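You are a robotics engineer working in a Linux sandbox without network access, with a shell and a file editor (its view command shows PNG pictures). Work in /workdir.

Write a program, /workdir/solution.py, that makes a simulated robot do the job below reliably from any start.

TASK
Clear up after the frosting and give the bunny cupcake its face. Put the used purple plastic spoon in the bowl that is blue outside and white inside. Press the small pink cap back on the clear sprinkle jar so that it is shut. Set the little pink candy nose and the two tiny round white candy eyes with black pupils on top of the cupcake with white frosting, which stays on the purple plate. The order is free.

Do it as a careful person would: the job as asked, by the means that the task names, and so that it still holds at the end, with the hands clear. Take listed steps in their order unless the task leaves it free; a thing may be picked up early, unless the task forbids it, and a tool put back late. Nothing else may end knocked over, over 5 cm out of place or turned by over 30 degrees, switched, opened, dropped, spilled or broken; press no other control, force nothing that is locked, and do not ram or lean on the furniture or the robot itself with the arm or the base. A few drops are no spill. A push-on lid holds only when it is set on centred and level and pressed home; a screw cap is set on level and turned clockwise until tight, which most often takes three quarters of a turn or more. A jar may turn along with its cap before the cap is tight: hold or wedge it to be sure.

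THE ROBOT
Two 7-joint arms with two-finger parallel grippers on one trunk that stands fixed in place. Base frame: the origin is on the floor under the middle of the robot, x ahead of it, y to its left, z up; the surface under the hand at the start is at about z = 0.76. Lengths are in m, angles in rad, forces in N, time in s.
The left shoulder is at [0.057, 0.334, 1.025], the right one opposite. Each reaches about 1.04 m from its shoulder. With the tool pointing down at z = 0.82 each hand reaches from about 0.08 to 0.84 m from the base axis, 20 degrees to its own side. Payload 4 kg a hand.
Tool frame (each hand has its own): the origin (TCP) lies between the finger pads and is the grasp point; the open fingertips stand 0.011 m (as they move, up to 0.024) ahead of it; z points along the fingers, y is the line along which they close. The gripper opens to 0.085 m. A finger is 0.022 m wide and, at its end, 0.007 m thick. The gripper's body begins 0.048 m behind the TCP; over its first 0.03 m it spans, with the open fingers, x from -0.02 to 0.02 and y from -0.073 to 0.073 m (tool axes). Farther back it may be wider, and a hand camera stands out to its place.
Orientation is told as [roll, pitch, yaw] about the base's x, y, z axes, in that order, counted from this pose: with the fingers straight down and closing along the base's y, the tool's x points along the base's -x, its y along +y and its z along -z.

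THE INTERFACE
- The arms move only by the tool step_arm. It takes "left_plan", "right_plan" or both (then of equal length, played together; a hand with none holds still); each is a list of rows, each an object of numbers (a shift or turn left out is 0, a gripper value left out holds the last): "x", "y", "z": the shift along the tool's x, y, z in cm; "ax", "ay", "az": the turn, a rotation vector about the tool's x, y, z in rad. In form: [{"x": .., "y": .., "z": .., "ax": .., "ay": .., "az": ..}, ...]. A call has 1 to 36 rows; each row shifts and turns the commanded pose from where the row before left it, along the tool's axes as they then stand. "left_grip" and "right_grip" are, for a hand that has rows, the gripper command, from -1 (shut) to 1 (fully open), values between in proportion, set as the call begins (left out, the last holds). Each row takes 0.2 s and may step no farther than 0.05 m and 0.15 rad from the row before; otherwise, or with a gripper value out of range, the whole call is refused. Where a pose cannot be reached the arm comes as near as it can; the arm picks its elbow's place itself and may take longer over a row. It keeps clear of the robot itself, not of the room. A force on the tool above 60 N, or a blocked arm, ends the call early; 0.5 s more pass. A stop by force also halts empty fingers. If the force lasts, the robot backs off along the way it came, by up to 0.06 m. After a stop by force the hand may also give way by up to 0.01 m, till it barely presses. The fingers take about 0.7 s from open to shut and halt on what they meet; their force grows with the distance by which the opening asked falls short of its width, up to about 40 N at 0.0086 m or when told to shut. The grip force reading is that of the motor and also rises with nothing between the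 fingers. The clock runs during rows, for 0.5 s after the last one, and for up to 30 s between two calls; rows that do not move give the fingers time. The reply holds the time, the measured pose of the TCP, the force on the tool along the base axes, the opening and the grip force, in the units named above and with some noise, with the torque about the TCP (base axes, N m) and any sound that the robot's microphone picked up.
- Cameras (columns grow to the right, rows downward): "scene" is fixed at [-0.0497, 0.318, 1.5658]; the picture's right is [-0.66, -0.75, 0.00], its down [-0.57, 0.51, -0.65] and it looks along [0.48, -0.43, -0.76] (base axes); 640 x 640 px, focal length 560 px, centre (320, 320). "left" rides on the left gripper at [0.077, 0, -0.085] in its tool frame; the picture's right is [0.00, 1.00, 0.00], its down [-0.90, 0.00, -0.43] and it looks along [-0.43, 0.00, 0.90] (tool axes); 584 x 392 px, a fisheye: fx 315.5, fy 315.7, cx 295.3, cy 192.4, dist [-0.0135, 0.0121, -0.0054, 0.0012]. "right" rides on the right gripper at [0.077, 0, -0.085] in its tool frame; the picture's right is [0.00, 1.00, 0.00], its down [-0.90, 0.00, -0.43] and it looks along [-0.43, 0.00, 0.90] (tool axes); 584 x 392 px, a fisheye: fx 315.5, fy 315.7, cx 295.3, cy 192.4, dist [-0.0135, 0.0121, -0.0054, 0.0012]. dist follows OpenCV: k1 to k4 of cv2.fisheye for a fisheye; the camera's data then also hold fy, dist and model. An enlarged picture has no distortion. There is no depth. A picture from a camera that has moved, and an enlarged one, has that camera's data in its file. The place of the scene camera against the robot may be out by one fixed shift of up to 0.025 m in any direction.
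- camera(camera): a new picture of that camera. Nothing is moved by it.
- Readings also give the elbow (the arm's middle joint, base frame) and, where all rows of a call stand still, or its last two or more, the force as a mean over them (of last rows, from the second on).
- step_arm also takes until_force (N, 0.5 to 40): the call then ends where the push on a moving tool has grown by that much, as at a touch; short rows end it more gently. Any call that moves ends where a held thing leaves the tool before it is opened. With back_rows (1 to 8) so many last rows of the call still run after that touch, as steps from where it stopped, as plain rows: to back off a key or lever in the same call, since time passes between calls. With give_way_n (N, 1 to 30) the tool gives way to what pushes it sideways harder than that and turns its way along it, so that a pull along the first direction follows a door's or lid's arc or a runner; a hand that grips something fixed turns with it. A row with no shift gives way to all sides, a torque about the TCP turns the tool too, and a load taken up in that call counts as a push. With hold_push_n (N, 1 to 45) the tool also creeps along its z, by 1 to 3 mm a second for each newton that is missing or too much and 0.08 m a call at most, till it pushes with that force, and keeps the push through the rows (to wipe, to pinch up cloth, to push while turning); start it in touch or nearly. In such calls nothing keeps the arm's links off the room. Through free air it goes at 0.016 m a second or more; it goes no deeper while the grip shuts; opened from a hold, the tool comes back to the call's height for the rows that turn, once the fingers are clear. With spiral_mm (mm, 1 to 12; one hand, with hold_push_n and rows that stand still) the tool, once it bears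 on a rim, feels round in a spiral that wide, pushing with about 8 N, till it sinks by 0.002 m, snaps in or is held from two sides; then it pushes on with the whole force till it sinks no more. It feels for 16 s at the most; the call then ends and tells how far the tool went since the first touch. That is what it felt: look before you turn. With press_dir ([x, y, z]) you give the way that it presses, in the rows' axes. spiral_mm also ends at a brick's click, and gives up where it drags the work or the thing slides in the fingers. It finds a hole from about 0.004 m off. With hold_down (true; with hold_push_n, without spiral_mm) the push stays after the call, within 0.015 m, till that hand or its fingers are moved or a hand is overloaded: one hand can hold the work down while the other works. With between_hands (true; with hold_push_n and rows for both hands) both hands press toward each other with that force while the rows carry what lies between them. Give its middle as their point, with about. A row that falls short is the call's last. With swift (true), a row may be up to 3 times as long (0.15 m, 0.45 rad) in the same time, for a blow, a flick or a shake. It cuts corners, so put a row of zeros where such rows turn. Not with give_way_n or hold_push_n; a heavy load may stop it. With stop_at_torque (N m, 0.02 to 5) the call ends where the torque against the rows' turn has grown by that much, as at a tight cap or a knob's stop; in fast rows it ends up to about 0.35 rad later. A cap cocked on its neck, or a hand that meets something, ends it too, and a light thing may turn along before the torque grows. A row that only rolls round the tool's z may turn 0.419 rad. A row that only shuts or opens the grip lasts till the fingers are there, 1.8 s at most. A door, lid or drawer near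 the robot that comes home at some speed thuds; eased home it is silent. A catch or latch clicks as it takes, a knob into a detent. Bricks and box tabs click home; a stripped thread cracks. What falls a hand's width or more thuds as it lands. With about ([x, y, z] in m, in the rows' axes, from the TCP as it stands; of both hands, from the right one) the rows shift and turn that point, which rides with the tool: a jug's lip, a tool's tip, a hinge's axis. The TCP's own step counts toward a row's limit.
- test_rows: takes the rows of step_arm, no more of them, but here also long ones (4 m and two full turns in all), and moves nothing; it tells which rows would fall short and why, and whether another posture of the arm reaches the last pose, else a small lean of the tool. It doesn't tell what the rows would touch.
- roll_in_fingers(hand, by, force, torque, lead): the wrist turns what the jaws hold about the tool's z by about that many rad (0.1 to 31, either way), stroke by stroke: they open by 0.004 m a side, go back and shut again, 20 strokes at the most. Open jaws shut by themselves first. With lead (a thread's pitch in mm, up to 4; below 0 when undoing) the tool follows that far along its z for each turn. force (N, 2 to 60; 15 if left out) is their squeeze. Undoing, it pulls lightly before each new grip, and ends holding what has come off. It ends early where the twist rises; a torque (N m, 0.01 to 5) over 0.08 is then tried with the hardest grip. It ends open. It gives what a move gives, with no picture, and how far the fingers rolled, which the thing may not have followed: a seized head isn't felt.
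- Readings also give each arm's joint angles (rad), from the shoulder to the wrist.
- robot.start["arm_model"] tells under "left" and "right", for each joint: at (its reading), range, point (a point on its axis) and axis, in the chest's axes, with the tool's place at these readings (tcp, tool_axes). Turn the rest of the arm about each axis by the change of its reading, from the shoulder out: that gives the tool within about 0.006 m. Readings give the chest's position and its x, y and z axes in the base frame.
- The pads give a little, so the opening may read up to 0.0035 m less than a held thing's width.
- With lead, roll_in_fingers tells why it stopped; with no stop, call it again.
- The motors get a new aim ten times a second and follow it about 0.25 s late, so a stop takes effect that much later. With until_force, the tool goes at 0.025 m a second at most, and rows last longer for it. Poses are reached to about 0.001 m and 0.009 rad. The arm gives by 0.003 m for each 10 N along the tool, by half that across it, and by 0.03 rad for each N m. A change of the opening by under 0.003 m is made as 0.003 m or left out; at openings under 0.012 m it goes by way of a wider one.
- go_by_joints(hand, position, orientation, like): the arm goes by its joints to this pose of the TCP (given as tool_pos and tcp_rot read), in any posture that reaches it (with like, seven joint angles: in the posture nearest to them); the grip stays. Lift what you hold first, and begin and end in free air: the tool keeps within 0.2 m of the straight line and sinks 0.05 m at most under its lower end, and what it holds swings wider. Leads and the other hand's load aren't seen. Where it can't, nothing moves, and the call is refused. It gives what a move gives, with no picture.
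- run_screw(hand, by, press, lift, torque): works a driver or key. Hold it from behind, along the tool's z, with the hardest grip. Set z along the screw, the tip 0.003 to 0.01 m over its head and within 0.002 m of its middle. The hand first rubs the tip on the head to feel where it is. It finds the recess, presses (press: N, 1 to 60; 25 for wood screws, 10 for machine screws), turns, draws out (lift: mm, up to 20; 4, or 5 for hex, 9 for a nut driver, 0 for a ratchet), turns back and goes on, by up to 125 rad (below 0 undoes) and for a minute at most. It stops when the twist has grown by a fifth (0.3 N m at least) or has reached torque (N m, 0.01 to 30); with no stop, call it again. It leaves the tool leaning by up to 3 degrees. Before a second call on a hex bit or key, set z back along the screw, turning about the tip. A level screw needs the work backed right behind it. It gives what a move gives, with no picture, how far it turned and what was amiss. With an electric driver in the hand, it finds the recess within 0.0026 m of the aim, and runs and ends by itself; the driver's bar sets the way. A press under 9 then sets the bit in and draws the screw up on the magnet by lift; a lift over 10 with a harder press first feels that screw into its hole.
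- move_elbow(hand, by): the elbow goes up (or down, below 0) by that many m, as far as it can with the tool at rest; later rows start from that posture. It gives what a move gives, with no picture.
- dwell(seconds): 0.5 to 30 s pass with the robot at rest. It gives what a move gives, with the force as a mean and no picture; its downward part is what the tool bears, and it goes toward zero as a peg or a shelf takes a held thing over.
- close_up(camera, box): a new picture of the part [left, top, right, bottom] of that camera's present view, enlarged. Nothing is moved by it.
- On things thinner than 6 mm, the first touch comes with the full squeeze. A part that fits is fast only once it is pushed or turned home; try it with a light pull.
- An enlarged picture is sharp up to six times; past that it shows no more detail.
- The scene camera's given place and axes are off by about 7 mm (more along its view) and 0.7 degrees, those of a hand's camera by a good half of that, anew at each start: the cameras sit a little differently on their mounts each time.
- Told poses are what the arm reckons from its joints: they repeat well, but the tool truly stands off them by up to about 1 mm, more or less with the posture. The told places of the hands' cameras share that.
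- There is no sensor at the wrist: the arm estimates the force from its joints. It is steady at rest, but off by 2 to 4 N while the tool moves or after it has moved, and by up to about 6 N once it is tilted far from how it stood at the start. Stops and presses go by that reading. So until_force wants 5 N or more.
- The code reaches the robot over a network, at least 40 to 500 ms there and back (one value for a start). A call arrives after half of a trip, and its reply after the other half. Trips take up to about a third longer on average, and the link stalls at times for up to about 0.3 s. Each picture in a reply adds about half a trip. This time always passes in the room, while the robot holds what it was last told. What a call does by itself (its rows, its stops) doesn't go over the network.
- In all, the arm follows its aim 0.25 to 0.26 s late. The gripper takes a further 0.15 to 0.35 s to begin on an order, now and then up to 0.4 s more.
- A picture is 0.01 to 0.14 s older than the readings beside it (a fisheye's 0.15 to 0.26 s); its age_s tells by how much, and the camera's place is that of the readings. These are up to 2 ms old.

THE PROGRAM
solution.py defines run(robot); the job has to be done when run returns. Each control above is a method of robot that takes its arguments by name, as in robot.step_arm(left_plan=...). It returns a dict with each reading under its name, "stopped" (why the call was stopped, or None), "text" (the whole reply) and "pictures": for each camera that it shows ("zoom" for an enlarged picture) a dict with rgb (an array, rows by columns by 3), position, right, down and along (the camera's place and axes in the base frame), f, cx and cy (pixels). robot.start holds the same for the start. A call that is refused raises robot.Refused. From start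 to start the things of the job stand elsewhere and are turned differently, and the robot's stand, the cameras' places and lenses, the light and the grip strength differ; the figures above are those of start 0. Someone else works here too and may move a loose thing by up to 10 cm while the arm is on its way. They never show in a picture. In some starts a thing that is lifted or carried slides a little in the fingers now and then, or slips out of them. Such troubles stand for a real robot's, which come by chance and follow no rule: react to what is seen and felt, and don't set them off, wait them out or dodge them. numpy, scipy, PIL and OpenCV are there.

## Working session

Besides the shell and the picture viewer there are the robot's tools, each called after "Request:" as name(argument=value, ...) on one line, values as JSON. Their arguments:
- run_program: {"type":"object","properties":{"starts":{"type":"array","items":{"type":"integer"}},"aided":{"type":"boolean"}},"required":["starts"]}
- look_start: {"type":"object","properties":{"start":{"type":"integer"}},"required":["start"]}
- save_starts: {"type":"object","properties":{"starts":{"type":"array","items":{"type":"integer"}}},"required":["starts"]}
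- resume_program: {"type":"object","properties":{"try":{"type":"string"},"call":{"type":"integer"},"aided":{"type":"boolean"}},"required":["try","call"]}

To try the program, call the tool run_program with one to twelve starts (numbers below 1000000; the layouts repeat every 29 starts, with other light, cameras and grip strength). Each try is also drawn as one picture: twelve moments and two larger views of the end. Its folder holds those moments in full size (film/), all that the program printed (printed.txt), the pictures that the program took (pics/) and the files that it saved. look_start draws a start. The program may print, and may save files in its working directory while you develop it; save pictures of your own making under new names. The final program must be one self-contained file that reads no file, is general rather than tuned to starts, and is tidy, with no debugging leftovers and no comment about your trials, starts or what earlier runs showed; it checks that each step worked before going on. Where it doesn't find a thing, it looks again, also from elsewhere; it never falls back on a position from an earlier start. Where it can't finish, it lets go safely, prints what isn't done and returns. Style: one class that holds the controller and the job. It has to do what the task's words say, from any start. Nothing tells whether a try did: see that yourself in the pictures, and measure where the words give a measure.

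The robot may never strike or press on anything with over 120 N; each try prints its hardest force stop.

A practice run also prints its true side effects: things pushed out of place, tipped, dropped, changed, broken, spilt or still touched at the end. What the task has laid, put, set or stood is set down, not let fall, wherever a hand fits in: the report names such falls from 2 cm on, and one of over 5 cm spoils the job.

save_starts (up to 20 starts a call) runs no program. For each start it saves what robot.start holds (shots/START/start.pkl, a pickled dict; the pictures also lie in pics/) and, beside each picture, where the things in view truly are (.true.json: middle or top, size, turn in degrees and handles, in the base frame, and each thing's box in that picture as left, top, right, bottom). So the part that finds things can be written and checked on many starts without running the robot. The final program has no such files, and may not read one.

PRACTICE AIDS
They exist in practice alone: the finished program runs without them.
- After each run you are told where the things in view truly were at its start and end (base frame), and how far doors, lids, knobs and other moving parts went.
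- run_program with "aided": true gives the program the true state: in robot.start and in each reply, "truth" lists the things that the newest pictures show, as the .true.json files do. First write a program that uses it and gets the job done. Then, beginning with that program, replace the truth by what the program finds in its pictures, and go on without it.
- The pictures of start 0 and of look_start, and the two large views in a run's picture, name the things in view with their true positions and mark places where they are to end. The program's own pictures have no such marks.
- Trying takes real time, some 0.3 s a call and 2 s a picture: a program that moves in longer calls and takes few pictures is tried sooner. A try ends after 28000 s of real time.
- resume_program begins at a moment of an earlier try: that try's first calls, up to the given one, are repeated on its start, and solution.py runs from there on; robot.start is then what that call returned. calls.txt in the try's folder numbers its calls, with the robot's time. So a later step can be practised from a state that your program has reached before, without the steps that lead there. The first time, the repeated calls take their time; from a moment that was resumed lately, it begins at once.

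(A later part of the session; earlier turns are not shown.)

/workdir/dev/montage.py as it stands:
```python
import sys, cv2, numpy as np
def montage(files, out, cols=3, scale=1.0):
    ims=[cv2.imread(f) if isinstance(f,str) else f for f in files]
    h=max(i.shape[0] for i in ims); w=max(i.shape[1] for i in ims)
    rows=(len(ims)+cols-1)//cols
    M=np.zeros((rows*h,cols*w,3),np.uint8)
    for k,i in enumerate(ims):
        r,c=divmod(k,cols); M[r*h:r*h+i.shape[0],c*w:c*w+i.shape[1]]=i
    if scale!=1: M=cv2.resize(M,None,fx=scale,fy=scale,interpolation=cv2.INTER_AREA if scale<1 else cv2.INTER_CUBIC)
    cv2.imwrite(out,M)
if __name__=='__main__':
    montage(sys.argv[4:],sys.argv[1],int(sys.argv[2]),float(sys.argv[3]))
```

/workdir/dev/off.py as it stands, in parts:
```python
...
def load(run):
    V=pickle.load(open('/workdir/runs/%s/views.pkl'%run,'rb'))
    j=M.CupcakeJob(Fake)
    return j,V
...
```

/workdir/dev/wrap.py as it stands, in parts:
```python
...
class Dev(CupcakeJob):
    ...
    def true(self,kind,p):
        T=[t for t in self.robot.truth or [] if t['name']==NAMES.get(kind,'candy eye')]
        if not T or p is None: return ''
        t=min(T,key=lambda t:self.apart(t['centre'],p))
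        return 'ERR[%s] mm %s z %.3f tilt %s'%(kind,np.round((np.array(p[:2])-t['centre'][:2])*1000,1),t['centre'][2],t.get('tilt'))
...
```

```bash
cd /workdir; sed -n 271,510p src/50_job.py; cat src/90_run.py; cat dev/x_drop.py; cat dev/build.sh
```

```text
        free = np.array(self.state[hand + "_force"])
        if not self.touch(hand, 0.024, force=6):
            raise RuntimeError("the cap is not on the jar")
        spot = self.pose(hand)[0]
        for _ in range(20):
            push, drift = self.state[hand + "_force"] - free, self.pose(hand)[0] - spot
            if self.snapped or push[2] > 46 or np.hypot(*drift[:2]) > 0.004:
                break
            way = np.clip(push / 6700 - 0.7 * drift, -0.001, 0.001)
            self.shift(hand, np.append(way[:2], -min(10, 51 - push[2]) / 3300), 0.0012, rest=1)
        self.rise(hand, 0.03, pace=0.01, width=0.026)

    def free_place(self):
        """The middle of the widest bare part of the table that both hands reach."""
        points = self.grid(AREA, 0.002, TABLE)
        room = ndimage.distance_transform_edt(self.relief([0.002])[0] < TABLE + 0.002)
        room *= (np.abs(points[..., 0] - 0.47) < 0.11) & (np.abs(points[..., 1]) < 0.22)
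        return points.reshape(-1, 3)[np.argmax(room)]

    def turn_cap_over(self, giver):
        """Passes a cap that lay open side up to the other hand, which takes it by its top and sets it down."""
        taker, at, spot = OTHER[giver], np.array([0, 0, 0.0165]), self.free_place()
        ready = {hand: np.array([0.42, 0.06 * SIDE[hand], 1.02, PI, 0]) for hand in HANDS}
        facing = {hand: Rotation.from_euler("xy", -SIDE[hand] * PI / np.array([2, 4])).as_matrix() for hand in HANDS}
        self.travel(giver, ready[giver] + [0, 0, 0, 0, self.where(giver)[4]])
        self.swivel(giver, ready[giver][:3], facing[giver] @ self.pose(giver)[1])
        self.swivel(taker, ready[taker][:3], facing[taker] @ self.turn(PI), 0.075)
        place, turn = self.pose(taker)
        self.shift(taker, self.load_place() - turn @ at - place, 0.005, rest=3)
        self.squeeze(taker, GRIPS["cap"][1])
        if not self.bears(taker):
            raise RuntimeError("the other hand did not get hold of the cap")
        self.load.update(hand=taker, at=at, home=self.holding(spot + 0.005 * UP, PI, 0, at))
        self.grip(giver, 0.075)
        self.part_hands()
        self.put_back(self.load["home"])

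    def shut_jar(self):
        hand, jar = self.find("jar", partner="cap")
        lean = self.over_jar(hand, jar, (0, 0.07, 0.13, 0.2, 0.28), np.array([0, 0, 0.017]))[4]
        self.snapped = False
        if self.amount(self.zoom(hand, jar, 0.05), "pink", jar + 0.004 * UP, 0.02) < 0.7:
            cap = self.find("cap", hand)[1]
            if self.ease_dish([cap], 0.012):
                cap = self.find("cap", hand)[1]
            if self.overturned:
                self.pick(hand, "cap", cap, self.stances(hand, cap))
                self.turn_cap_over(hand)
                cap = self.find("cap", hand)[1]
            self.pick(hand, "cap", cap, self.stances(hand, cap, [lean]))
            self.set_cap(hand)
        self.press_cap(hand, lean)
        if not self.snapped:
            raise RuntimeError("the cap did not snap home")
        self.finished.add("cap")

    def on_frosting(self, view, part, cake):
        top = np.append(cake[:2], TABLE + SIZE["cupcake"][1] + 0.001)
        return [place for place in self.candies(view, part, top, 0.036)
                if self.apart(place, top) < 0.031 and self.amount(view, "plate", place, 0.01) < 0.22]

    def read_face(self, hand=None):
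        """Looks from above which candies lie on the cupcake, in two pictures that differ in exposure."""
        hand, cake = self.find("cupcake", hand)
        views = self.zoom(hand, cake, 0.05), self.look(hand)
        self.face = {part: max((self.on_frosting(view, part, cake) for view in views), key=len) for part in FACE}
        self.face["eye"] += self.besides([cake + way for way in self.blanks], self.face["eye"], 0.008)
        self.finished -= set(FACE)
        self.finished |= {part for part in FACE if len(self.face[part]) >= len(FACE[part])}

    def search_plate(self, hand, kind):
        """Looks from all sides for a candy that has fallen on the plate, where the cupcake may hide it."""
        cake = self.known["cupcake"][0] * [1, 1, 0] + (TABLE + 0.0055) * UP
        least, most = self.yaws(hand, cake)
        for bearing in np.linspace(least - 0.25, most + 0.25, 5):
            outward, yaw = self.turn(bearing)[:, 0], np.clip(bearing, least + 0.25, most - 0.25)
            self.travel(hand, self.holding(cake + 0.125 * outward + 0.2 * UP, yaw, 0, CAMERA), 0.085)
            view = self.zoom(hand, cake + 0.055 * outward, 0.06)
            for place in self.candies(view, kind, cake + 0.055 * outward, 0.05):
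                if not self.covered(view, place) and self.apart(place, cake) > 0.027:
                    self.known[kind].insert(0, self.grounded(view, kind, place))
                    return self.uncover(hand, self.known[kind][0])

    def uncover(self, hand, place):
        """Eases the cupcake along its plate where it leaves the fingers no room at a fallen candy."""
        cake, gap = self.known["cupcake"][0], self.apart(place, self.known["cupcake"][0])
        if gap < 0.055:
            way = (cake - place) * [1, 1, 0] / gap
            start = cake * [1, 1, 0] - 0.058 * way + (TABLE + 0.022) * UP
            poses = [self.holding(start, np.arctan2(way[1], way[0]) + PI * half, 0, [0, 0, self.reach(0.02)])
                     for half in range(-2, 4)]
            self.hover(hand, self.best_pose(hand, poses, 0.02, (start, 0.03)), 0.02)
            self.shift(hand, (0.07 - gap) * way, 0.002, until_force=5)
            self.shift(hand, -0.008 * way, 0.004)
            self.rise(hand, 0.045)
            self.known["cupcake"][0] = cake + (0.06 - gap) * way
            self.read_face(hand)

    def free_slot(self, cake, kind):
        """The free place on the frosting that suits a part best, for a face that is turned as its nose lies."""
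        points = self.grid(self.around(cake, 0.021), 0.001, TABLE + SIZE["cupcake"][1] + SIZE[kind][1] / 2 + 0.0015)
        points = points[np.linalg.norm((points - cake)[..., :2], axis=-1) < 0.0215]
        nose = self.face["nose"][0] - cake if self.face["nose"] else (1, 0)
        slots = cake + Rotation.from_rotvec(np.arctan2(nose[1], nose[0]) * UP).apply(FACE[kind])
        cost = np.linalg.norm((points - slots[:, None])[..., :2], axis=-1).min(0)
        for other in sum(self.face.values(), []):
            cost += 3 * np.maximum(0.021 - np.linalg.norm((points - other)[:, :2], axis=1), 0)
        return points[np.argmin(cost)]

    def find_candy(self, kind):
        """Finds a candy. Where a dish's rim hides it or keeps the fingers from it, the dish is eased aside."""
        self.trail += self.known[kind][:len(FACE[kind]) - len(self.face[kind])]
        try:
            hand, place = self.find(kind, partner="cupcake")
            if self.on_plate(kind, place) or not self.ease_dish([place], 0):
                return hand, place
        except LookupError:
            if not self.ease_dish(self.trail, 0.1):
                raise
        return self.find(kind, partner="cupcake")

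    def add_candy(self, kind):
        def plan(cake):
            slot, stances = self.free_slot(cake, kind), self.stances(hand, cake, [self.load["home"][4]])
            poses = [self.holding(slot, *stance, self.load["at"]) for stance in stances]
            return self.best_pose(hand, poses, 0.016, (cake, 0.04))

        count = len(self.face[kind])
        lost = [place for place in self.known[kind][:1] for cake in self.known["cupcake"][:1]
                if place[2] > TABLE + 0.03 and self.apart(place, cake) < 0.14]
        if lost or self.swing or not any(self.face.values()):
            hand = self.hand_for(*self.known["cupcake"][:1] or [SHOULDER])
            self.read_face(hand)
            if len(self.face[kind]) > count:
                return self.forget(kind, *lost)
            if lost:
                self.search_plate(hand, kind)
        hand, place = self.find_candy(kind)
        self.pick(hand, kind, place, self.stances(hand, place))
        self.known[kind].append(place)
        pose = self.bring_over(hand, "cupcake", plan, 0.018)
        self.lower(hand, pose)
        if kind == "eye" and self.overturned:
            self.blanks.append(self.load_place() - self.known["cupcake"][0])
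        self.lose()
        self.let_go(hand, self.width(hand) + 0.006, 0.02)
        self.read_face(hand)
        if len(self.face[kind]) <= count:
            raise RuntimeError("the %s is not seen on the cupcake" % kind)
        self.forget(kind, place, self.known[kind][0])

    def draw_spoon_out(self, hand, spoon):
        """Slides the spoon away under the fingertips if something covers it or is in the hand's way. Tells if so."""
        relief, points = self.relief([0.001])[0], self.grid(AREA, 0.002, TABLE)
        turn = Rotation.from_rotvec(self.heading * UP)
        hand_print = spoon + turn.apply(self.grid((-0.02, 0.02, -0.056, 0.056), 0.008, 0).reshape(-1, 3))
        needed = np.vstack([self.spoon_points(spoon, self.heading), hand_print])
        low = (relief < TABLE + 0.05) & (self.plate_top(points) == 0)
        if self.under(low, needed).all():
            return False
        beside = (np.abs((points - spoon) @ turn.as_matrix()) < [0.09, 0.035, 1]).all(-1)
        free = low & (beside | (relief < TABLE + 0.005)) & (points[..., 0] > 0.29) & (np.abs(points[..., 1]) < 0.55)
        room, headroom = (0.002 * ndimage.distance_transform_edt(chart) for chart in (free, low))
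        way = max(self.grid(self.around((0, 0), 0.08), 0.01, 0).reshape(-1, 3),
                  key=lambda way: np.minimum(self.under(room, needed + way), 0.025).mean() - 0.01 * np.linalg.norm(way))
        spot = max(spoon + turn.apply([[along, 0, 0] for along in (-0.02, -0.04, 0.01, -0.058, 0.05)]),
                   key=lambda spot: min(self.under(headroom, spot), 0.04))
        self.slide(hand, spot, way)
        self.known["spoon"].insert(0, spoon + way)
        return True

    def lay_spoon(self, hand):
        """Lays the spoon into the bowl head first, leaning as it will come to rest."""
        def plan(bowl):
            low = np.append(bowl[:2], TABLE + 0.046)
            poses = [self.holding(low - 0.027 * head * self.turn(yaw)[:, 0], yaw, lean, self.load["at"])
                     for yaw, lean in self.stances(hand, bowl, [tilt])]
            return self.best_pose(hand, poses, 0.03, (bowl, SIZE["bowl"][0] + 0.015))

        spoon = self.find("spoon", hand)[1]
        if self.draw_spoon_out(hand, spoon):
            spoon = self.find("spoon", hand)[1]
        self.pick(hand, "spoon", spoon, [(self.heading + PI * half, lean)
                                         for half in range(-3, 5) for lean in (0, 0.13, -0.13, 0.28, -0.28)])
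        head = -np.cos(self.where(hand)[3] - self.heading)
        tilt = np.clip(self.load["home"][4] - 0.52 * head, -0.65, 0.65)
        pose = self.bring_over(hand, "bowl", plan, 0.075)
        self.lower(hand, pose + 0.022 * RAISED)
        self.touch(hand, 0.035, pace=0.002)
        self.lose()
        self.let_go(hand, 0.03, 0.09)
        self.move(hand, self.where(hand) * UPRIGHT, rest=0)

    def spoon_in_bowl(self):
        hand, bowl = self.find("bowl", partner="spoon")
        return self.amount(self.look(hand), "violet", np.append(bowl[:2], TABLE + 0.04), 0.06) > 0.04

    def stow_spoon(self):
        if "bowl" in self.stood:
            self.move_dish("bowl", 0)
            del self.stood["bowl"]
        if not self.spoon_in_bowl():
            self.lay_spoon(self.hand_for(*self.known["bowl"][:1], *self.known["spoon"][:1]))
            if not self.spoon_in_bowl():
                raise RuntimeError("the spoon is not seen in the bowl")
        self.finished.add("spoon")

    def attempt(self, name, step):
        try:
            for hand in HANDS:
                self.unfold(hand)
            if self.votes is None:
                self.survey()
            step()
            self.swing = 0.0
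        except (RuntimeError, LookupError, ValueError, self.robot.Refused) as trouble:
            print("At the %s: %s" % (name, trouble))
            self.swing = 1.2 - min(self.swing, 1.2)
            self.recover()

    def run(self):
        steps = {"cap": (self.shut_jar, "the jar is not shut"),
                 "nose": (lambda: self.add_candy("nose"), "the nose is not on the cupcake"),
                 "eye": (lambda: self.add_candy("eye"), "an eye is not on the cupcake"),
                 "spoon": (self.stow_spoon, "the spoon is not in the bowl")}
        tries = {"cap": 6, "nose": 6, "eye": 8, "spoon": 5}
        while todo := [name for name in steps if name not in self.finished and tries[name]]:
            tries[todo[0]] -= 1
            self.attempt(todo[0], steps[todo[0]][0])
        self.attempt("end", lambda: [self.park(hand) for hand in HANDS])
        for name, (_, undone) in steps.items():
            if name not in self.finished:
                print("Not done:", undone)


def run(robot):
    CupcakeJob(robot).run()

class Picked(BaseException): pass
def no_carry(self,*a): raise Picked()
def truths(job,tag):
    T=job.robot.truth or []
    pl=[t for t in T if t['name']=='plastic plate' and t['centre'][0]<0.55]
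    mid=pl[0]['centre'] if pl else job.plates[0][0]
    out=[]
    for t in T:
        if t['name']==NAMES[job.staged] and job.apart(t['centre'],mid)<0.16:
            out.append('r%.0f b%.0f z%.0f t%s model%.1f'%(1000*job.apart(t['centre'],mid),np.degrees(np.arctan2(t['centre'][1]-mid[1],t['centre'][0]-mid[0])),1000*(t['centre'][2]-TABLE),t.get('tilt'),1000*job.plate_top(np.array(t['centre']))))
    job.robot.log('STAGE',tag,*out,'plate',*[str((t['centre'],t['tilt'],t['yaw'])) for t in pl],'cake',*[str(t['centre']) for t in T if t['name']=='frosted cupcake'])
def MAIN(job):
    rng=np.random.default_rng(int(abs(job.state['left_tool_pos'][0]*1e4+job.state['right_tool_pos'][1]*1e5)))
    job.staged=kind=KIND
    Dev.bring_over=no_carry
    def fetch():
        for n in range(4):
            try: job.attempt(kind,lambda: job.add_candy(kind))
            except Picked: job.swing=0.0; return n+1
            if job.face[kind]: return 0
        return 0
    fetch()
    for i in range(5):
        if not job.load: break
        hand=job.load['hand']; mid=job.plates[0][0]
        a=np.radians(rng.uniform(-10,110)); r=rng.uniform(*RADII); h=rng.choice(HEIGHTS)
        target=np.append(mid[:2],TABLE+h)+r*job.spokes(np.array(a))
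        try:
            here=job.where(hand); pose=job.holding(target,here[3],here[4],job.load['at'])
            job.travel(hand,pose+0.02*RAISED); job.lower(hand,pose); job.lose(); job.let_go(hand,0.03,0.06)
        except RuntimeError as e: job.robot.log('STAGE lost',str(e)[:60]); job.recover()
        job.known[kind][0][2]=TABLE+0.04
        job.look(hand); truths(job,'drop r%.0f b%.0f h%.0f ->'%(r*1000,np.degrees(a),h*1000))
        n=fetch()
        job.look(hand); truths(job,'   fetched in %d:'%n)
    job.recover()
KIND='nose'; RADII=(0.068,0.1); HEIGHTS=(0.028,0.045,0.065)
#!/bin/bash
# build.sh final | dev [extra.py]
cd /workdir
if [ "$1" = final ]; then cat src/[0-9]*.py > solution.py; else cat src/[0-8]*.py dev/wrap.py $2 > solution.py; fi
python3 -c "import ast;ast.parse(open('solution.py').read())" && wc -l solution.py
```

```bash
cd /workdir; for r in runs/045_*; do echo "== $r"; grep -h STAGE $r/log.txt | cut -c1-220; grep -h "At the" $r/printed.txt | sort | uniq -c; done; cat dev/wrap.py | head -120
```

```text
== runs/045_start13
STAGE drop r78 b90 h28 -> r59 b100 z5 t180 model3.0 plate ([0.354, -0.1, 0.77], 0, 93.0) cake [0.356, -0.081, 0.789]
STAGE    fetched in 1: r60 b104 z38 t179 model3.0 plate ([0.357, -0.1, 0.77], 0, 92.0) cake [0.364, -0.097, 0.789]
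STAGE drop r78 b102 h45 -> r56 b136 z5 t180 model3.0 plate ([0.357, -0.1, 0.77], 0, 92.0) cake [0.364, -0.097, 0.789]
STAGE    fetched in 1: r56 b137 z37 t179 model3.0 plate ([0.358, -0.099, 0.77], 0, 91.0) cake [0.365, -0.096, 0.789]
STAGE drop r91 b-3 h65 -> r61 b-32 z7 t27 model3.0 plate ([0.358, -0.099, 0.77], 0, 91.0) cake [0.365, -0.096, 0.789]
STAGE    fetched in 0: r64 b-30 z6 t15 model3.0 plate cake [0.334, -0.1, 0.789]
      1 At the nose: stopped in row 3 (right hand): the held thing left the tool; the commanded pose is now the measured one
      4 At the nose: the nose was not found
== runs/045_start16
STAGE drop r72 b75 h45 -> r59 b62 z5 t180 model3.0 plate ([0.427, -0.05, 0.77], 0, 93.0) cake [0.429, -0.032, 0.789]
STAGE    fetched in 1: r60 b61 z37 t180 model3.0 plate ([0.425, -0.049, 0.77], 0, 93.0) cake [0.422, -0.042, 0.789]
STAGE drop r86 b85 h45 -> r64 b-3 z7 t27 model3.0 plate ([0.425, -0.049, 0.77], 0, 93.0) cake [0.422, -0.042, 0.789]
STAGE    fetched in 0: r56 b-3 z5 t0 model3.0 plate ([0.428, -0.046, 0.77], 0, 94.0) cake [0.425, -0.039, 0.789]
      2 At the nose: a plate's rim keeps the fingers from the nose
      1 At the nose: stopped in row 3 (right hand): the held thing left the tool; the commanded pose is now the measured one
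      1 At the nose: stopped in row 4 (right hand): the held thing left the tool; the commanded pose is now the measured one
== runs/045_start21
STAGE drop r81 b91 h65 -> r67 b60 z5 t0 model3.0 plate ([0.386, 0.0, 0.77], 0, 93.0) cake [0.388, 0.019, 0.789]
STAGE    fetched in 0: r67 b60 z5 t0 model3.0 plate ([0.386, 0.0, 0.77], 0, 93.0) cake [0.385, 0.014, 0.789]
      4 At the nose: a plate's rim keeps the fingers from the nose
== runs/045_start24
STAGE drop r98 b57 h65 -> plate ([0.3, -0.015, 0.77], 0, 93.0) cake [0.302, 0.004, 0.789]
STAGE    fetched in 1: plate ([0.3, -0.015, 0.77], 0, 93.0) cake [0.302, 0.004, 0.789]
STAGE drop r73 b3 h65 -> r59 b54 z5 t180 model3.0 plate ([0.3, -0.015, 0.77], 0, 93.0) cake [0.302, 0.004, 0.789]
STAGE    fetched in 1: r60 b54 z38 t180 model3.0 plate ([0.3, -0.015, 0.77], 0, 93.0) cake [0.296, -0.004, 0.789]
STAGE drop r69 b44 h45 -> r46 b60 z5 t180 model3.0 plate ([0.3, -0.015, 0.77], 0, 93.0) cake [0.296, -0.004, 0.789]
STAGE    fetched in 1: r46 b57 z38 t179 model3.0 plate ([0.298, -0.014, 0.77], 0, 94.0) cake [0.288, -0.015, 0.789]
STAGE drop r84 b63 h28 -> r61 b99 z5 t180 model3.0 plate ([0.298, -0.014, 0.77], 0, 94.0) cake [0.288, -0.015, 0.789]
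STAGE    fetched in 1: r60 b101 z38 t180 model3.0 plate ([0.3, -0.014, 0.77], 0, 93.0) cake [0.289, -0.015, 0.789]
STAGE drop r89 b16 h65 -> r26 b-54 z5 t180 model3.0 plate ([0.3, -0.014, 0.77], 0, 93.0) cake [0.289, -0.015, 0.789]
STAGE    fetched in 1: r26 b-58 z36 t180 model3.0 plate ([0.301, -0.012, 0.77], 0, 94.0) cake [0.272, 0.002, 0.789]
== runs/045_start4
STAGE drop r96 b13 h28 -> r86 b18 z2 t0 model17.2 plate ([0.379, -0.05, 0.77], 0, 93.0) cake [0.381, -0.031, 0.789]
STAGE    fetched in 1: r121 b17 z36 t1 model0.0 plate ([0.345, -0.058, 0.77], 0, 92.0) cake [0.355, -0.038, 0.789]
STAGE drop r71 b42 h65 -> r65 b52 z5 t180 model3.0 plate ([0.345, -0.058, 0.77], 0, 92.0) cake [0.355, -0.038, 0.789]
STAGE    fetched in 0: r65 b52 z5 t180 model3.0 plate ([0.345, -0.058, 0.77], 0, 92.0) cake [0.349, -0.046, 0.789]
      4 At the nose: a plate's rim keeps the fingers from the nose
== runs/045_start8
STAGE drop r75 b14 h28 -> r46 b23 z5 t0 model3.0 plate ([0.35, -0.058, 0.77], 0, 93.0) cake [0.352, -0.039, 0.789]
STAGE    fetched in 3: r51 b27 z36 t1 model3.0 plate ([0.35, -0.058, 0.77], 0, 93.0) cake [0.341, -0.036, 0.789]
STAGE drop r82 b11 h28 -> r19 b-3 z5 t0 model3.0 plate ([0.35, -0.058, 0.77], 0, 93.0) cake [0.341, -0.036, 0.789]
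STAGE    fetched in 1: r18 b-6 z38 t1 model3.0 plate ([0.352, -0.056, 0.77], 0, 94.0) cake [0.329, -0.02, 0.789]
STAGE drop r94 b100 h65 -> r142 b106 z5 t107 model0.0 plate ([0.352, -0.056, 0.77], 0, 94.0) cake [0.329, -0.02, 0.789]
STAGE    fetched in 1: r143 b105 z37 t107 model0.0 plate ([0.352, -0.056, 0.77], 0, 94.0) cake [0.329, -0.02, 0.789]
STAGE drop r82 b80 h65 -> r37 b-20 z5 t0 model3.0 plate ([0.352, -0.056, 0.77], 0, 94.0) cake [0.329, -0.02, 0.789]
STAGE    fetched in 0: r38 b-20 z5 t0 model3.0 plate ([0.352, -0.056, 0.77], 0, 94.0) cake [0.33, -0.02, 0.789]
      1 At the nose: a plate's rim keeps the fingers from the nose
      1 At the nose: stopped in row 1 (right hand): the force on the tool passed its limit at 60 N (the readings are from after the stop); the commanded pose is now the measured one
      4 At the nose: the fingers did not come down beside the nose


# ======== development wrapper
import pickle, time, traceback
NAMES={'cap':'jar cap','jar':'sprinkle jar','bowl':'cereal bowl','cupcake':'frosted cupcake','nose':'candy nose','eye':'candy eye','spoon':'plastic spoon'}
def fmt(x):
    if isinstance(x,np.ndarray): return '['+' '.join('%.4f'%v for v in x.ravel()[:6])+']'
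    if isinstance(x,(float,np.floating)): return '%.4f'%x
    if isinstance(x,dict): return '{..}'
    if isinstance(x,(list,tuple)): return '('+', '.join(fmt(v) for v in x[:4])+(' ..' if len(x)>4 else '')+')'
    return str(x)
class Spy:
    def __init__(s,robot):
        s.r=robot; s.start=robot.start if 'left' in (robot.start.get('pictures') or {}) and 'right' in robot.start['pictures'] else dict(robot.start,pictures={h:robot.camera(camera=h)['pictures'][h] for h in HANDS}); s.Refused=robot.Refused; s.n=0; s.f=open('log.txt','w'); s.truth=robot.start.get('truth'); s.depth=0; s.seen={}
    def log(s,*a): print('  '*s.depth+' '.join(fmt(x) for x in a),file=s.f,flush=True)
    def __getattr__(s,name):
        def call(**k):
            s.n+=1
            rep=getattr(s.r,name)(**k)
            if rep.get('pictures') and rep.get('truth') is not None: s.truth=rep['truth']
            if 'left_tool_pos' in rep:
                extra=[l[:110] for l in rep['text'].split('\n') if not l.startswith(('left_','right_','chest','time_s','truth','left joints','right joints'))]
                for h in HANDS:
                    if h+'_plan' in k or k.get('hand')==h:
                        s.log('#%d'%s.n,h[0],'t%.1f'%rep['time_s'],'n%d'%len(k.get(h+'_plan',[])),np.array(rep[h+'_tool_pos']),'F',rep[h+'_force'].__repr__(),'w',rep[h+'_width'],'g%.1f'%rep[h+'_grasp_force'],*extra)
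            return rep
        return call
class Dev(CupcakeJob):
    views=[]
    def picture(self,hand,reply):
        v=super().picture(hand,reply)
        keep={k:x for k,x in v.items() if not(isinstance(x,np.ndarray) and x.ndim==2 and x.shape[0]>10)}
        keep.update(truth=reply.get('truth'),call=self.robot.n,tag='/'.join(self.stack),load=dict(self.load) if self.load else None)
        self.views.append(keep); self.robot.log('#%d'%self.robot.n,'VIEW',len(self.views)-1)
        return v
    def true(self,kind,p):
        T=[t for t in self.robot.truth or [] if t['name']==NAMES.get(kind,'candy eye')]
        if not T or p is None: return ''
        t=min(T,key=lambda t:self.apart(t['centre'],p))
        return 'ERR[%s] mm %s z %.3f tilt %s'%(kind,np.round((np.array(p[:2])-t['centre'][:2])*1000,1),t['centre'][2],t.get('tilt'))
def spy(name,after=None):
    base=getattr(CupcakeJob,name)
    def f(self,*a,**k):
        r=self.robot; name in ('fit_edges','best_pose','amount','measure_jar','measure_cap','candies') or r.log('>',name,*[x for x in a if not isinstance(x,dict) and not callable(x) and not(isinstance(x,list) and len(x)>4)]); r.depth+=1; self.stack.append(name); t=time.process_time()
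        try: out=base(self,*a,**k)
        except Exception as e:
            r.log('!!',type(e).__name__,str(e)[:150]); raise
        finally: r.depth-=1; self.stack.pop()
        if after: r.log('<',name,out,*after(self,out,*a),'cpu%.1f'%(time.process_time()-t))
        return out
    setattr(Dev,name,f)
Dev.stack=[]
for n in ('find','pick','put_back','recover','set_cap','press_cap','shut_jar','add_candy','lose','let_go','hook_cap','search_plate','uncover','peer','grasp','turn_cap_over','swivel','bring_over','check_load','draw_spoon_out','move_dish','slide'):
    if hasattr(CupcakeJob,n): spy(n)
spy('survey',lambda s,o:['middle',s.middle['left'],s.middle['right']]+['\n      %s %s %s'%(k,fmt(v),'') for k,v in s.known.items()])
spy('measure',lambda s,o,h,kind,*a:[s.true(kind,o)])
spy('measure_jar',lambda s,o,*a:[s.true('jar',o)])
spy('measure_cap',lambda s,o,*a:[s.true('cap',o)])
spy('candies',lambda s,o,v,kind,*a:[s.true(kind,p) for p in o])
spy('read_face',lambda s,o,*a:[{k:len(v) for k,v in s.face.items()}.__repr__()])
spy('stow_spoon')
spy('amount',lambda s,o,*a:[])
spy('fit_edges',lambda s,o,*a:[])
spy('best_pose',lambda s,o,*a:[])
def run(robot):
    job=Dev(Spy(robot))
    try: MAIN(job)
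    except Exception: print('CRASH',traceback.format_exc().strip().split('\n')[-1]); job.robot.log(traceback.format_exc())
    finally:
        pickle.dump(dict(views=job.views,mount=job.mount,gain=job.gain,middle=job.middle,known=job.known,votes=job.votes),open('views.pkl','wb'))
def MAIN(job): job.run()
```

```bash
cd /workdir/dev; cat t_plate2.py; cat off.py; ls -la ../runs/045_start21 | head -20; grep -n "STAGE\|!!\|> uncover\|> grasp\|< measure\|< best_pose\|> search" ../runs/045_start16/log.txt | cut -c1-200 | tail -50
```

```text
from off import *
j,V=rebuilt('041_start24',22)
print([(m,np.degrees(c)) for m,c in j.plates])
mid,corner=j.plates[0]; cake=j.known['cupcake'][0]
j.state=dict(Fake.start)
for kind in ('nose','eye'):
  for deg in (0,45,90,135,-45,-90):
    a=np.radians(deg+3); edge=0.097+0.004*np.cos(4*(a-corner)); out=[]
    for r in (0.74*edge-0.012,0.74*edge-M.SIZE[kind][0],0.9*edge,0.96*edge,edge+0.008,edge+0.014,edge+0.02):
        p=mid*[1,1,0]+r*j.spokes(np.array(a)); floor=M.TABLE+float(j.plate_top(p)); p[2]=floor+M.SIZE[kind][1]/2
        j.known['cupcake']=[cake if j.apart(p,cake)>0.055 else cake+(0.06-j.apart(p,cake))*(cake-p)*[1,1,0]/j.apart(p,cake)]
        hand='left'; op=M.GRIPS[kind][0]
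        poses=[j.holding(np.append(p[:2],floor),y,l,j.tips(hand,kind,l)) for y,l in j.stances(hand,p)]
        pose=j.best_pose(hand,poses,op,(p,0.05 if floor>M.TABLE else 0.012))
        def over(pose):
            pts=j.body(op)@j.turn(*pose[3:]).T; tops=j.plate_top(pose[:3]+pts)
            return np.max((M.TABLE+tops-pts[:,2])[tops>0],initial=0)-pose[2]
        out.append('r%3.0f l%+.2f o%5.1f(%5.1f)'%(r*1000,pose[4],max(over(pose)*1000,-99),max(min(map(over,poses))*1000,-99)))
    print(kind,'%4d'%deg,' | '.join(out))
import sys,pickle,glob,time,importlib.util,numpy as np,cv2
sys.path.insert(0,'/workdir/dev')
from montage import montage
def load_code():
    src=''.join(open(f).read() for f in sorted(glob.glob('/workdir/src/[0-8]*.py')))
    src=src.replace('        while score.max() > 0.5','        self.fit=[round(float(score.max()),2)]\n        while score.max() > 0.5')
    open('/workdir/tmp/job.py','w').write(src)
    spec=importlib.util.spec_from_file_location('job','/workdir/tmp/job.py'); m=importlib.util.module_from_spec(spec); spec.loader.exec_module(m); return m
M=load_code()
class Fake: 
    start=pickle.load(open('/workdir/shots/0/start.pkl','rb'))
RUNS=['005_start29','005_start3','005_start12']+['011_start%d'%i for i in (31,4,34,35,7,11,42,44)]
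def load(run):
    V=pickle.load(open('/workdir/runs/%s/views.pkl'%run,'rb'))
    j=M.CupcakeJob(Fake)
    return j,V
def truth(V,name):
    out=[]
    for v in V:
        for t in v.get('truth') or []:
            if t['name']==name and all(np.linalg.norm(np.array(t['centre'])-o['centre'])>0.004 for o in out): out.append(t)
    return out
def ready(run):
    j,V=load(run); j.mount=pickle.load(open('/workdir/tmp/cal.pkl','rb'))[run]
    S=[v for v in V if v['tag']=='survey' or (run.startswith('005') and 'dist' in v and v['hand']!='scene')]
    for v in S:
        v['clear']=j.clear_mask(v)
        if hasattr(j,'prepare'): j.prepare(v)
    j.views=S
    return j,S,V
def job_of(run):
    D=pickle.load(open('/workdir/runs/%s/views.pkl'%run,'rb')); j=M.CupcakeJob(Fake)
    j.mount=D['mount']; j.middle=D['middle']; j.known=D['known']; j.votes=D['votes']
    return j,D['views']
def near(v,name,p):
    T=[t for t in v['truth'] or [] if t['name']==name]
    return min(T,key=lambda t:np.hypot(t['centre'][0]-p[0],t['centre'][1]-p[1])) if T else None
def draw(j,v,im,pts,col=(0,255,0)):
    for p in j.pixels(v,np.asarray(pts).reshape(-1,3)): cv2.circle(im,(int(p[0]*16),int(p[1]*16)),14,col,-1,cv2.LINE_AA,4)

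def strip(v): return {k:x for k,x in v.items() if not(isinstance(x,np.ndarray) and x.ndim==2 and x.shape[0]>10)}
def dataset(name):
    """calibrated job + views; the first ten (or tagged) are the survey"""
    import os
    f='/workdir/tmp/ds_%s.pkl'%name
    j=M.CupcakeJob(Fake)
    if not os.path.exists(f):
        D=pickle.load(open('/workdir/runs/%s/views.pkl'%name,'rb'))
        if isinstance(D,dict) and 'gain' in D: j.mount,j.gain,V=D['mount'],D['gain'],D['views']; S=list(range(10))
        else:
            V=D['views'] if isinstance(D,dict) else [v for v in D if v['hand']!='scene']
            S=list(range(10)) if isinstance(D,dict) else [i for i,v in enumerate(V) if v['tag']=='survey' or (name.startswith('005') and 'dist' in v)]
            for v in V: v['position']=v['tool'][0]+j.axes(v)@j.lens[v['hand']]['from_tcp']
            j.calibrate([j.prepare(V[i]) for i in S])
        pickle.dump((j.mount,j.gain,[strip(v) for v in V],S),open(f,'wb'))
    j.mount,j.gain,V,S=pickle.load(open(f,'rb'))
    return j,[V[i] for i in S],V
ALL=RUNS+['013_start%d'%s for s in (1,29,4,13)]

def rebuilt(run,last):
    """the job's state (votes, known) as it was at a view"""
    D=pickle.load(open('/workdir/runs/%s/views.pkl'%run,'rb')); j=M.CupcakeJob(Fake); j.mount,j.gain,j.middle=D['mount'],D['gain'],D['middle']
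    V=D['views']; j.votes=np.zeros_like(D['votes'])
    S=[i for i,v in enumerate(V[:last+1]) if v['tag'].endswith('survey') and 'dist' in v][-10:]
    P=[j.prepare(dict(V[i])) for i in S]
    for v in P: j.carve(v)
    j.known={k:j.spot(k,P) if k in ('bowl','jar','cupcake','bottle','plate','mint') else [] for k in M.SIZE}; j.plates=[(m,j.plate_corner(P,k,m)) for k in ('plate','mint') for m in j.known[k][:1]]
    for i in range(S[-1],last+1):
        if V[i]['tag'].endswith('peer'): j.carve(j.prepare(dict(V[i])))
    return j,V
def chart(j,rel,c,half=80,k=4):
    im=cv2.applyColorMap(np.clip((rel-M.TABLE)*2500,0,255).astype(np.uint8),cv2.COLORMAP_JET)
    m=np.round((c[:2]-M.AREA[::2])/0.002).astype(int); im=np.pad(im,((half,half),(half,half),(0,0)))[m[0]:m[0]+2*half,m[1]:m[1]+2*half].copy()
    im=cv2.resize(im,None,fx=k,fy=k,interpolation=0); cv2.circle(im,(half*k,half*k),2*k,(255,255,255),-1); return im
total 52204
drwxr-xr-x   4 agent agent     4096 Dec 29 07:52 .
drwxr-xr-x 173 agent agent     4096 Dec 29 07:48 ..
-rw-r--r--   1 agent agent     1923 Jan  1  1970 calls.txt
drwxr-xr-x   2 agent agent     4096 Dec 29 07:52 film
-rw-r--r--   1 agent agent  1266820 Jan  1  1970 film.png
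-rw-r--r--   1 agent agent    12905 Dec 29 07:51 log.txt
drwxr-xr-x   2 agent agent     4096 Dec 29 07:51 pics
-rw-r--r--   1 agent agent      236 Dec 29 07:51 printed.txt
-rw-r--r--   1 agent agent    88276 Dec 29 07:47 solution.py
-rw-r--r--   1 agent agent 52055042 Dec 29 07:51 views.pkl
49:      < measure [0.4293 -0.0319 0.8020] ERR[cupcake] mm [ 0.3 -0.9] z 0.789 tilt None cpu0.0
65:    < measure [0.5952 0.1446 0.7625] ERR[nose] mm [-0.8 -0.4] z 0.762 tilt 0 cpu0.2
67:    < best_pose [0.5952 0.1453 0.7842 3.1071 0.0000] cpu0.2
72:    < measure [0.5955 0.1447 0.7625] ERR[nose] mm [-0.5 -0.3] z 0.762 tilt 0 cpu0.2
73:    > grasp left nose [0.5956 0.1454 0.7842 3.1071 0.0000] 0.0060
87:STAGE drop r72 b75 h45 -> r59 b62 z5 t180 model3.0 plate ([0.427, -0.05, 0.77], 0, 93.0) cake [0.429, -0.032, 0.789]
96:      < measure [0.4296 -0.0327 0.8020] ERR[cupcake] mm [ 0.6 -0.7] z 0.789 tilt None cpu0.0
104:  > search_plate right nose
114:    > uncover right [0.4540 0.0009 0.7655]
115:      < best_pose [0.4637 0.0142 0.8063 4.0841 0.0000] cpu0.1
127:          < measure [0.4248 -0.0445 0.8020] ERR[cupcake] mm [ 0.8 -1.5] z 0.789 tilt None cpu0.0
142:    < measure [0.4543 0.0011 0.7655] ERR[nose] mm [-0.7 -0.9] z 0.765 tilt 180 cpu0.2
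144:    < best_pose [0.4537 0.0014 0.7872 4.2385 0.0000] cpu0.2
147:    > grasp right nose [0.4537 0.0014 0.7872 4.2385 0.0000] 0.0060
155:STAGE    fetched in 1: r60 b61 z37 t180 model3.0 plate ([0.425, -0.049, 0.77], 0, 93.0) cake [0.422, -0.042, 0.789]
163:STAGE drop r86 b85 h45 -> r64 b-3 z7 t27 model3.0 plate ([0.425, -0.049, 0.77], 0, 93.0) cake [0.422, -0.042, 0.789]
171:      < measure [0.4233 -0.0433 0.8020] ERR[cupcake] mm [ 1.3 -1.3] z 0.789 tilt None cpu0.0
179:  > search_plate right nose
186:    > uncover right [0.4898 -0.0518 0.7655]
194:    < measure [0.4902 -0.0525 0.7655] ERR[nose] mm [ 1.2 -0.5] z 0.767 tilt 27 cpu0.2
196:    < best_pose [0.4878 -0.0520 0.7884 3.2164 -0.1300] cpu0.2
199:    > grasp right nose [0.4878 -0.0520 0.7884 3.2164 -0.1300] 0.0060
206:    !! RuntimeError stopped in row 3 (right hand): the held thing left the tool; the commanded pose is now the measured one
207:  !! RuntimeError stopped in row 3 (right hand): the held thing left the tool; the commanded pose is now the measured one
219:      < measure [0.4259 -0.0410 0.8020] ERR[cupcake] mm [ 0.9 -2. ] z 0.789 tilt None cpu0.0
235:    < measure [0.4818 -0.0512 0.7655] ERR[nose] mm [-0.2 -1.2] z 0.765 tilt 0 cpu0.2
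237:    < best_pose [0.4820 -0.0506 0.7872 2.7295 0.0000] cpu0.2
240:    > grasp right nose [0.4820 -0.0506 0.7872 2.7295 0.0000] 0.0060
241:      !! RuntimeError a plate's rim keeps the fingers from the nose
242:    !! RuntimeError a plate's rim keeps the fingers from the nose
243:  !! RuntimeError a plate's rim keeps the fingers from the nose
255:      < measure [0.4259 -0.0410 0.8020] ERR[cupcake] mm [ 0.9 -2. ] z 0.789 tilt None cpu0.0
270:    < measure [0.4811 -0.0509 0.7655] ERR[nose] mm [-0.9 -0.9] z 0.765 tilt 0 cpu0.2
272:    < best_pose [0.4834 -0.0500 0.7884 3.2287 0.1300] cpu0.2
275:    > grasp right nose [0.4834 -0.0500 0.7884 3.2287 0.1300] 0.0060
283:    !! RuntimeError stopped in row 4 (right hand): the held thing left the tool; the commanded pose is now the measured one
284:  !! RuntimeError stopped in row 4 (right hand): the held thing left the tool; the commanded pose is now the measured one
296:      < measure [0.4260 -0.0409 0.8020] ERR[cupcake] mm [ 1.  -1.9] z 0.789 tilt None cpu0.0
312:    < measure [0.4827 -0.0506 0.7655] ERR[nose] mm [-1.3 -1.6] z 0.765 tilt 0 cpu0.2
314:    < best_pose [0.4830 -0.0499 0.7872 2.7295 0.0000] cpu0.2
317:    > grasp right nose [0.4830 -0.0499 0.7872 2.7295 0.0000] 0.0060
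318:      !! RuntimeError a plate's rim keeps the fingers from the nose
319:    !! RuntimeError a plate's rim keeps the fingers from the nose
320:  !! RuntimeError a plate's rim keeps the fingers from the nose
326:STAGE    fetched in 0: r56 b-3 z5 t0 model3.0 plate ([0.428, -0.046, 0.77], 0, 94.0) cake [0.425, -0.039, 0.789]
```

```bash
cd /workdir/dev; grep -n "VIEW" ../runs/045_start16/log.txt | tail -30 | head -30 | tr -s ' ' | tr '\n' ';'; cat sv.py; python3 - <<'E'
import json
T=json.load(open('/workdir/shots/0/pics/000_scene.true.json')) if __import__('os').path.exists('/workdir/shots/0/pics/000_scene.true.json') else None
print(type(T))
L=T if isinstance(T,list) else T.get('things',T)
for t in L: print({k:t[k] for k in t if k not in('box','handles')})
E
```

```text
125: #59 VIEW 25;128: #60 VIEW 26;129: #61 VIEW 27;138: #63 VIEW 28;140: #64 VIEW 29;154:#72 VIEW 30;162:#77 VIEW 31;169: #79 VIEW 32;172: #80 VIEW 33;173: #81 VIEW 34;181: #83 VIEW 35;184: #85 VIEW 36;190: #87 VIEW 37;192: #88 VIEW 38;217: #99 VIEW 39;220: #100 VIEW 40;221: #101 VIEW 41;231: #103 VIEW 42;233: #104 VIEW 43;253: #110 VIEW 44;256: #111 VIEW 45;257: #112 VIEW 46;266: #114 VIEW 47;268: #115 VIEW 48;294: #127 VIEW 49;297: #128 VIEW 50;298: #129 VIEW 51;308: #131 VIEW 52;310: #132 VIEW 53;325:#137 VIEW 54;import sys,pickle,cv2,numpy as np
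sys.path.insert(0,'/workdir/dev')
from montage import montage
# sv.py cols size run:idx,idx run:idx ...
cols=int(sys.argv[1]); size=int(sys.argv[2]); ims=[]
for a in sys.argv[3:]:
    run,idx=a.split(':'); V=pickle.load(open('/workdir/runs/%s/views.pkl'%run,'rb'))['views']
    for i in eval('['+idx+']'):
        im=V[i]['rgb'][...,::-1].copy(); im=cv2.resize(im,None,fx=size/im.shape[1],fy=size/im.shape[1],interpolation=cv2.INTER_AREA)
        cv2.putText(im,'%s:%d'%(run.replace('start',''),i),(3,14),0,0.45,(0,255,255),1); ims.append(im)
montage(ims,'/workdir/tmp/m1.png',cols,1)
<class 'dict'>
{'name': 'plastic spoon', 'centre': [0.295, -0.181, 0.766], 'size': [0.145, 0.032, 0.012], 'yaw': 63.0, 'tilt': 0, 'foot_top_z': [0.76, 0.772]}
{'name': 'cereal bowl', 'centre': [0.518, -0.15, 0.794], 'size': [0.15, 0.148, 0.068], 'yaw': 90.0, 'tilt': 0, 'foot_top_z': [0.76, 0.828]}
{'name': 'sprinkle jar', 'centre': [0.346, 0.171, 0.812], 'size': [0.052, 0.052, 0.104], 'yaw': -173.0, 'tilt': 0, 'foot_top_z': [0.76, 0.864]}
{'name': 'candy nose', 'centre': [0.575, 0.167, 0.762], 'size': [0.012, 0.012, 0.005], 'yaw': 112.0, 'tilt': 0, 'foot_top_z': [0.76, 0.765]}
{'name': 'frosted cupcake', 'centre': [0.355, 0.019, 0.789], 'corners': [[0.325, 0.042, 0.796], [0.341, -0.014, 0.796], [0.388, -0.006, 0.792], [0.368, 0.055, 0.795]], 'top_z': 0.811}
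{'name': 'golden syrup bottle flip lid', 'centre': [0.57, 0.5, 0.931], 'moves': 'turns', 'axis': [0.34, -0.94, 0.0], 'pivot': [0.552, 0.494, 0.927], 'now': -0.0, 'shut_open': [0.0, 150.0]}
{'name': 'jar cap', 'centre': [0.38, 0.24, 0.765], 'size': [0.054, 0.054, 0.01], 'yaw': 90.0, 'tilt': 0, 'foot_top_z': [0.76, 0.77]}
{'name': 'golden syrup bottle', 'centre': [0.57, 0.5, 0.843], 'size': [0.072, 0.046, 0.166], 'yaw': 110.0, 'tilt': 0, 'foot_top_z': [0.76, 0.926]}
{'name': 'sugar bunny ear', 'centre': [0.395, -0.039, 0.765], 'size': [0.035, 0.022, 0.004], 'yaw': 114.0, 'tilt': 0, 'foot_top_z': [0.763, 0.767]}
{'name': 'sugar bunny ear', 'centre': [0.407, -0.012, 0.765], 'size': [0.035, 0.022, 0.004], 'yaw': 98.0, 'tilt': 0, 'foot_top_z': [0.763, 0.767]}
{'name': 'liquorice whisker', 'centre': [0.331, -0.043, 0.764], 'size': [0.025, 0.005, 0.003], 'yaw': 150.0, 'tilt': 0, 'foot_top_z': [0.763, 0.766]}
{'name': 'plastic plate', 'centre': [0.353, 0.0, 0.77], 'size': [0.184, 0.184, 0.019], 'yaw': 93.0, 'tilt': 0, 'foot_top_z': [0.76, 0.779]}
{'name': 'plastic spoon', 'centre': [0.413, 0.475, 0.766], 'size': [0.145, 0.032, 0.012], 'yaw': -174.0, 'tilt': 0, 'foot_top_z': [0.76, 0.772]}
{'name': 'liquorice whisker', 'centre': [0.319, -0.018, 0.764], 'size': [0.025, 0.005, 0.003], 'yaw': 120.0, 'tilt': 0, 'foot_top_z': [0.763, 0.766]}
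{'name': 'liquorice whisker', 'centre': [0.298, 0.006, 0.764], 'size': [0.019, 0.007, 0.003], 'yaw': 90.0, 'tilt': 0, 'foot_top_z': [0.763, 0.766]}
{'name': 'ramekin', 'centre': [0.675, 0.445, 0.783], 'size': [0.09, 0.088, 0.046], 'yaw': 90.0, 'tilt': 0, 'foot_top_z': [0.76, 0.806]}
```

```bash
cd /workdir/dev; python3 sv.py 3 420 045_start16:32,34,35,37,38,43
```

```text
(no output)
```

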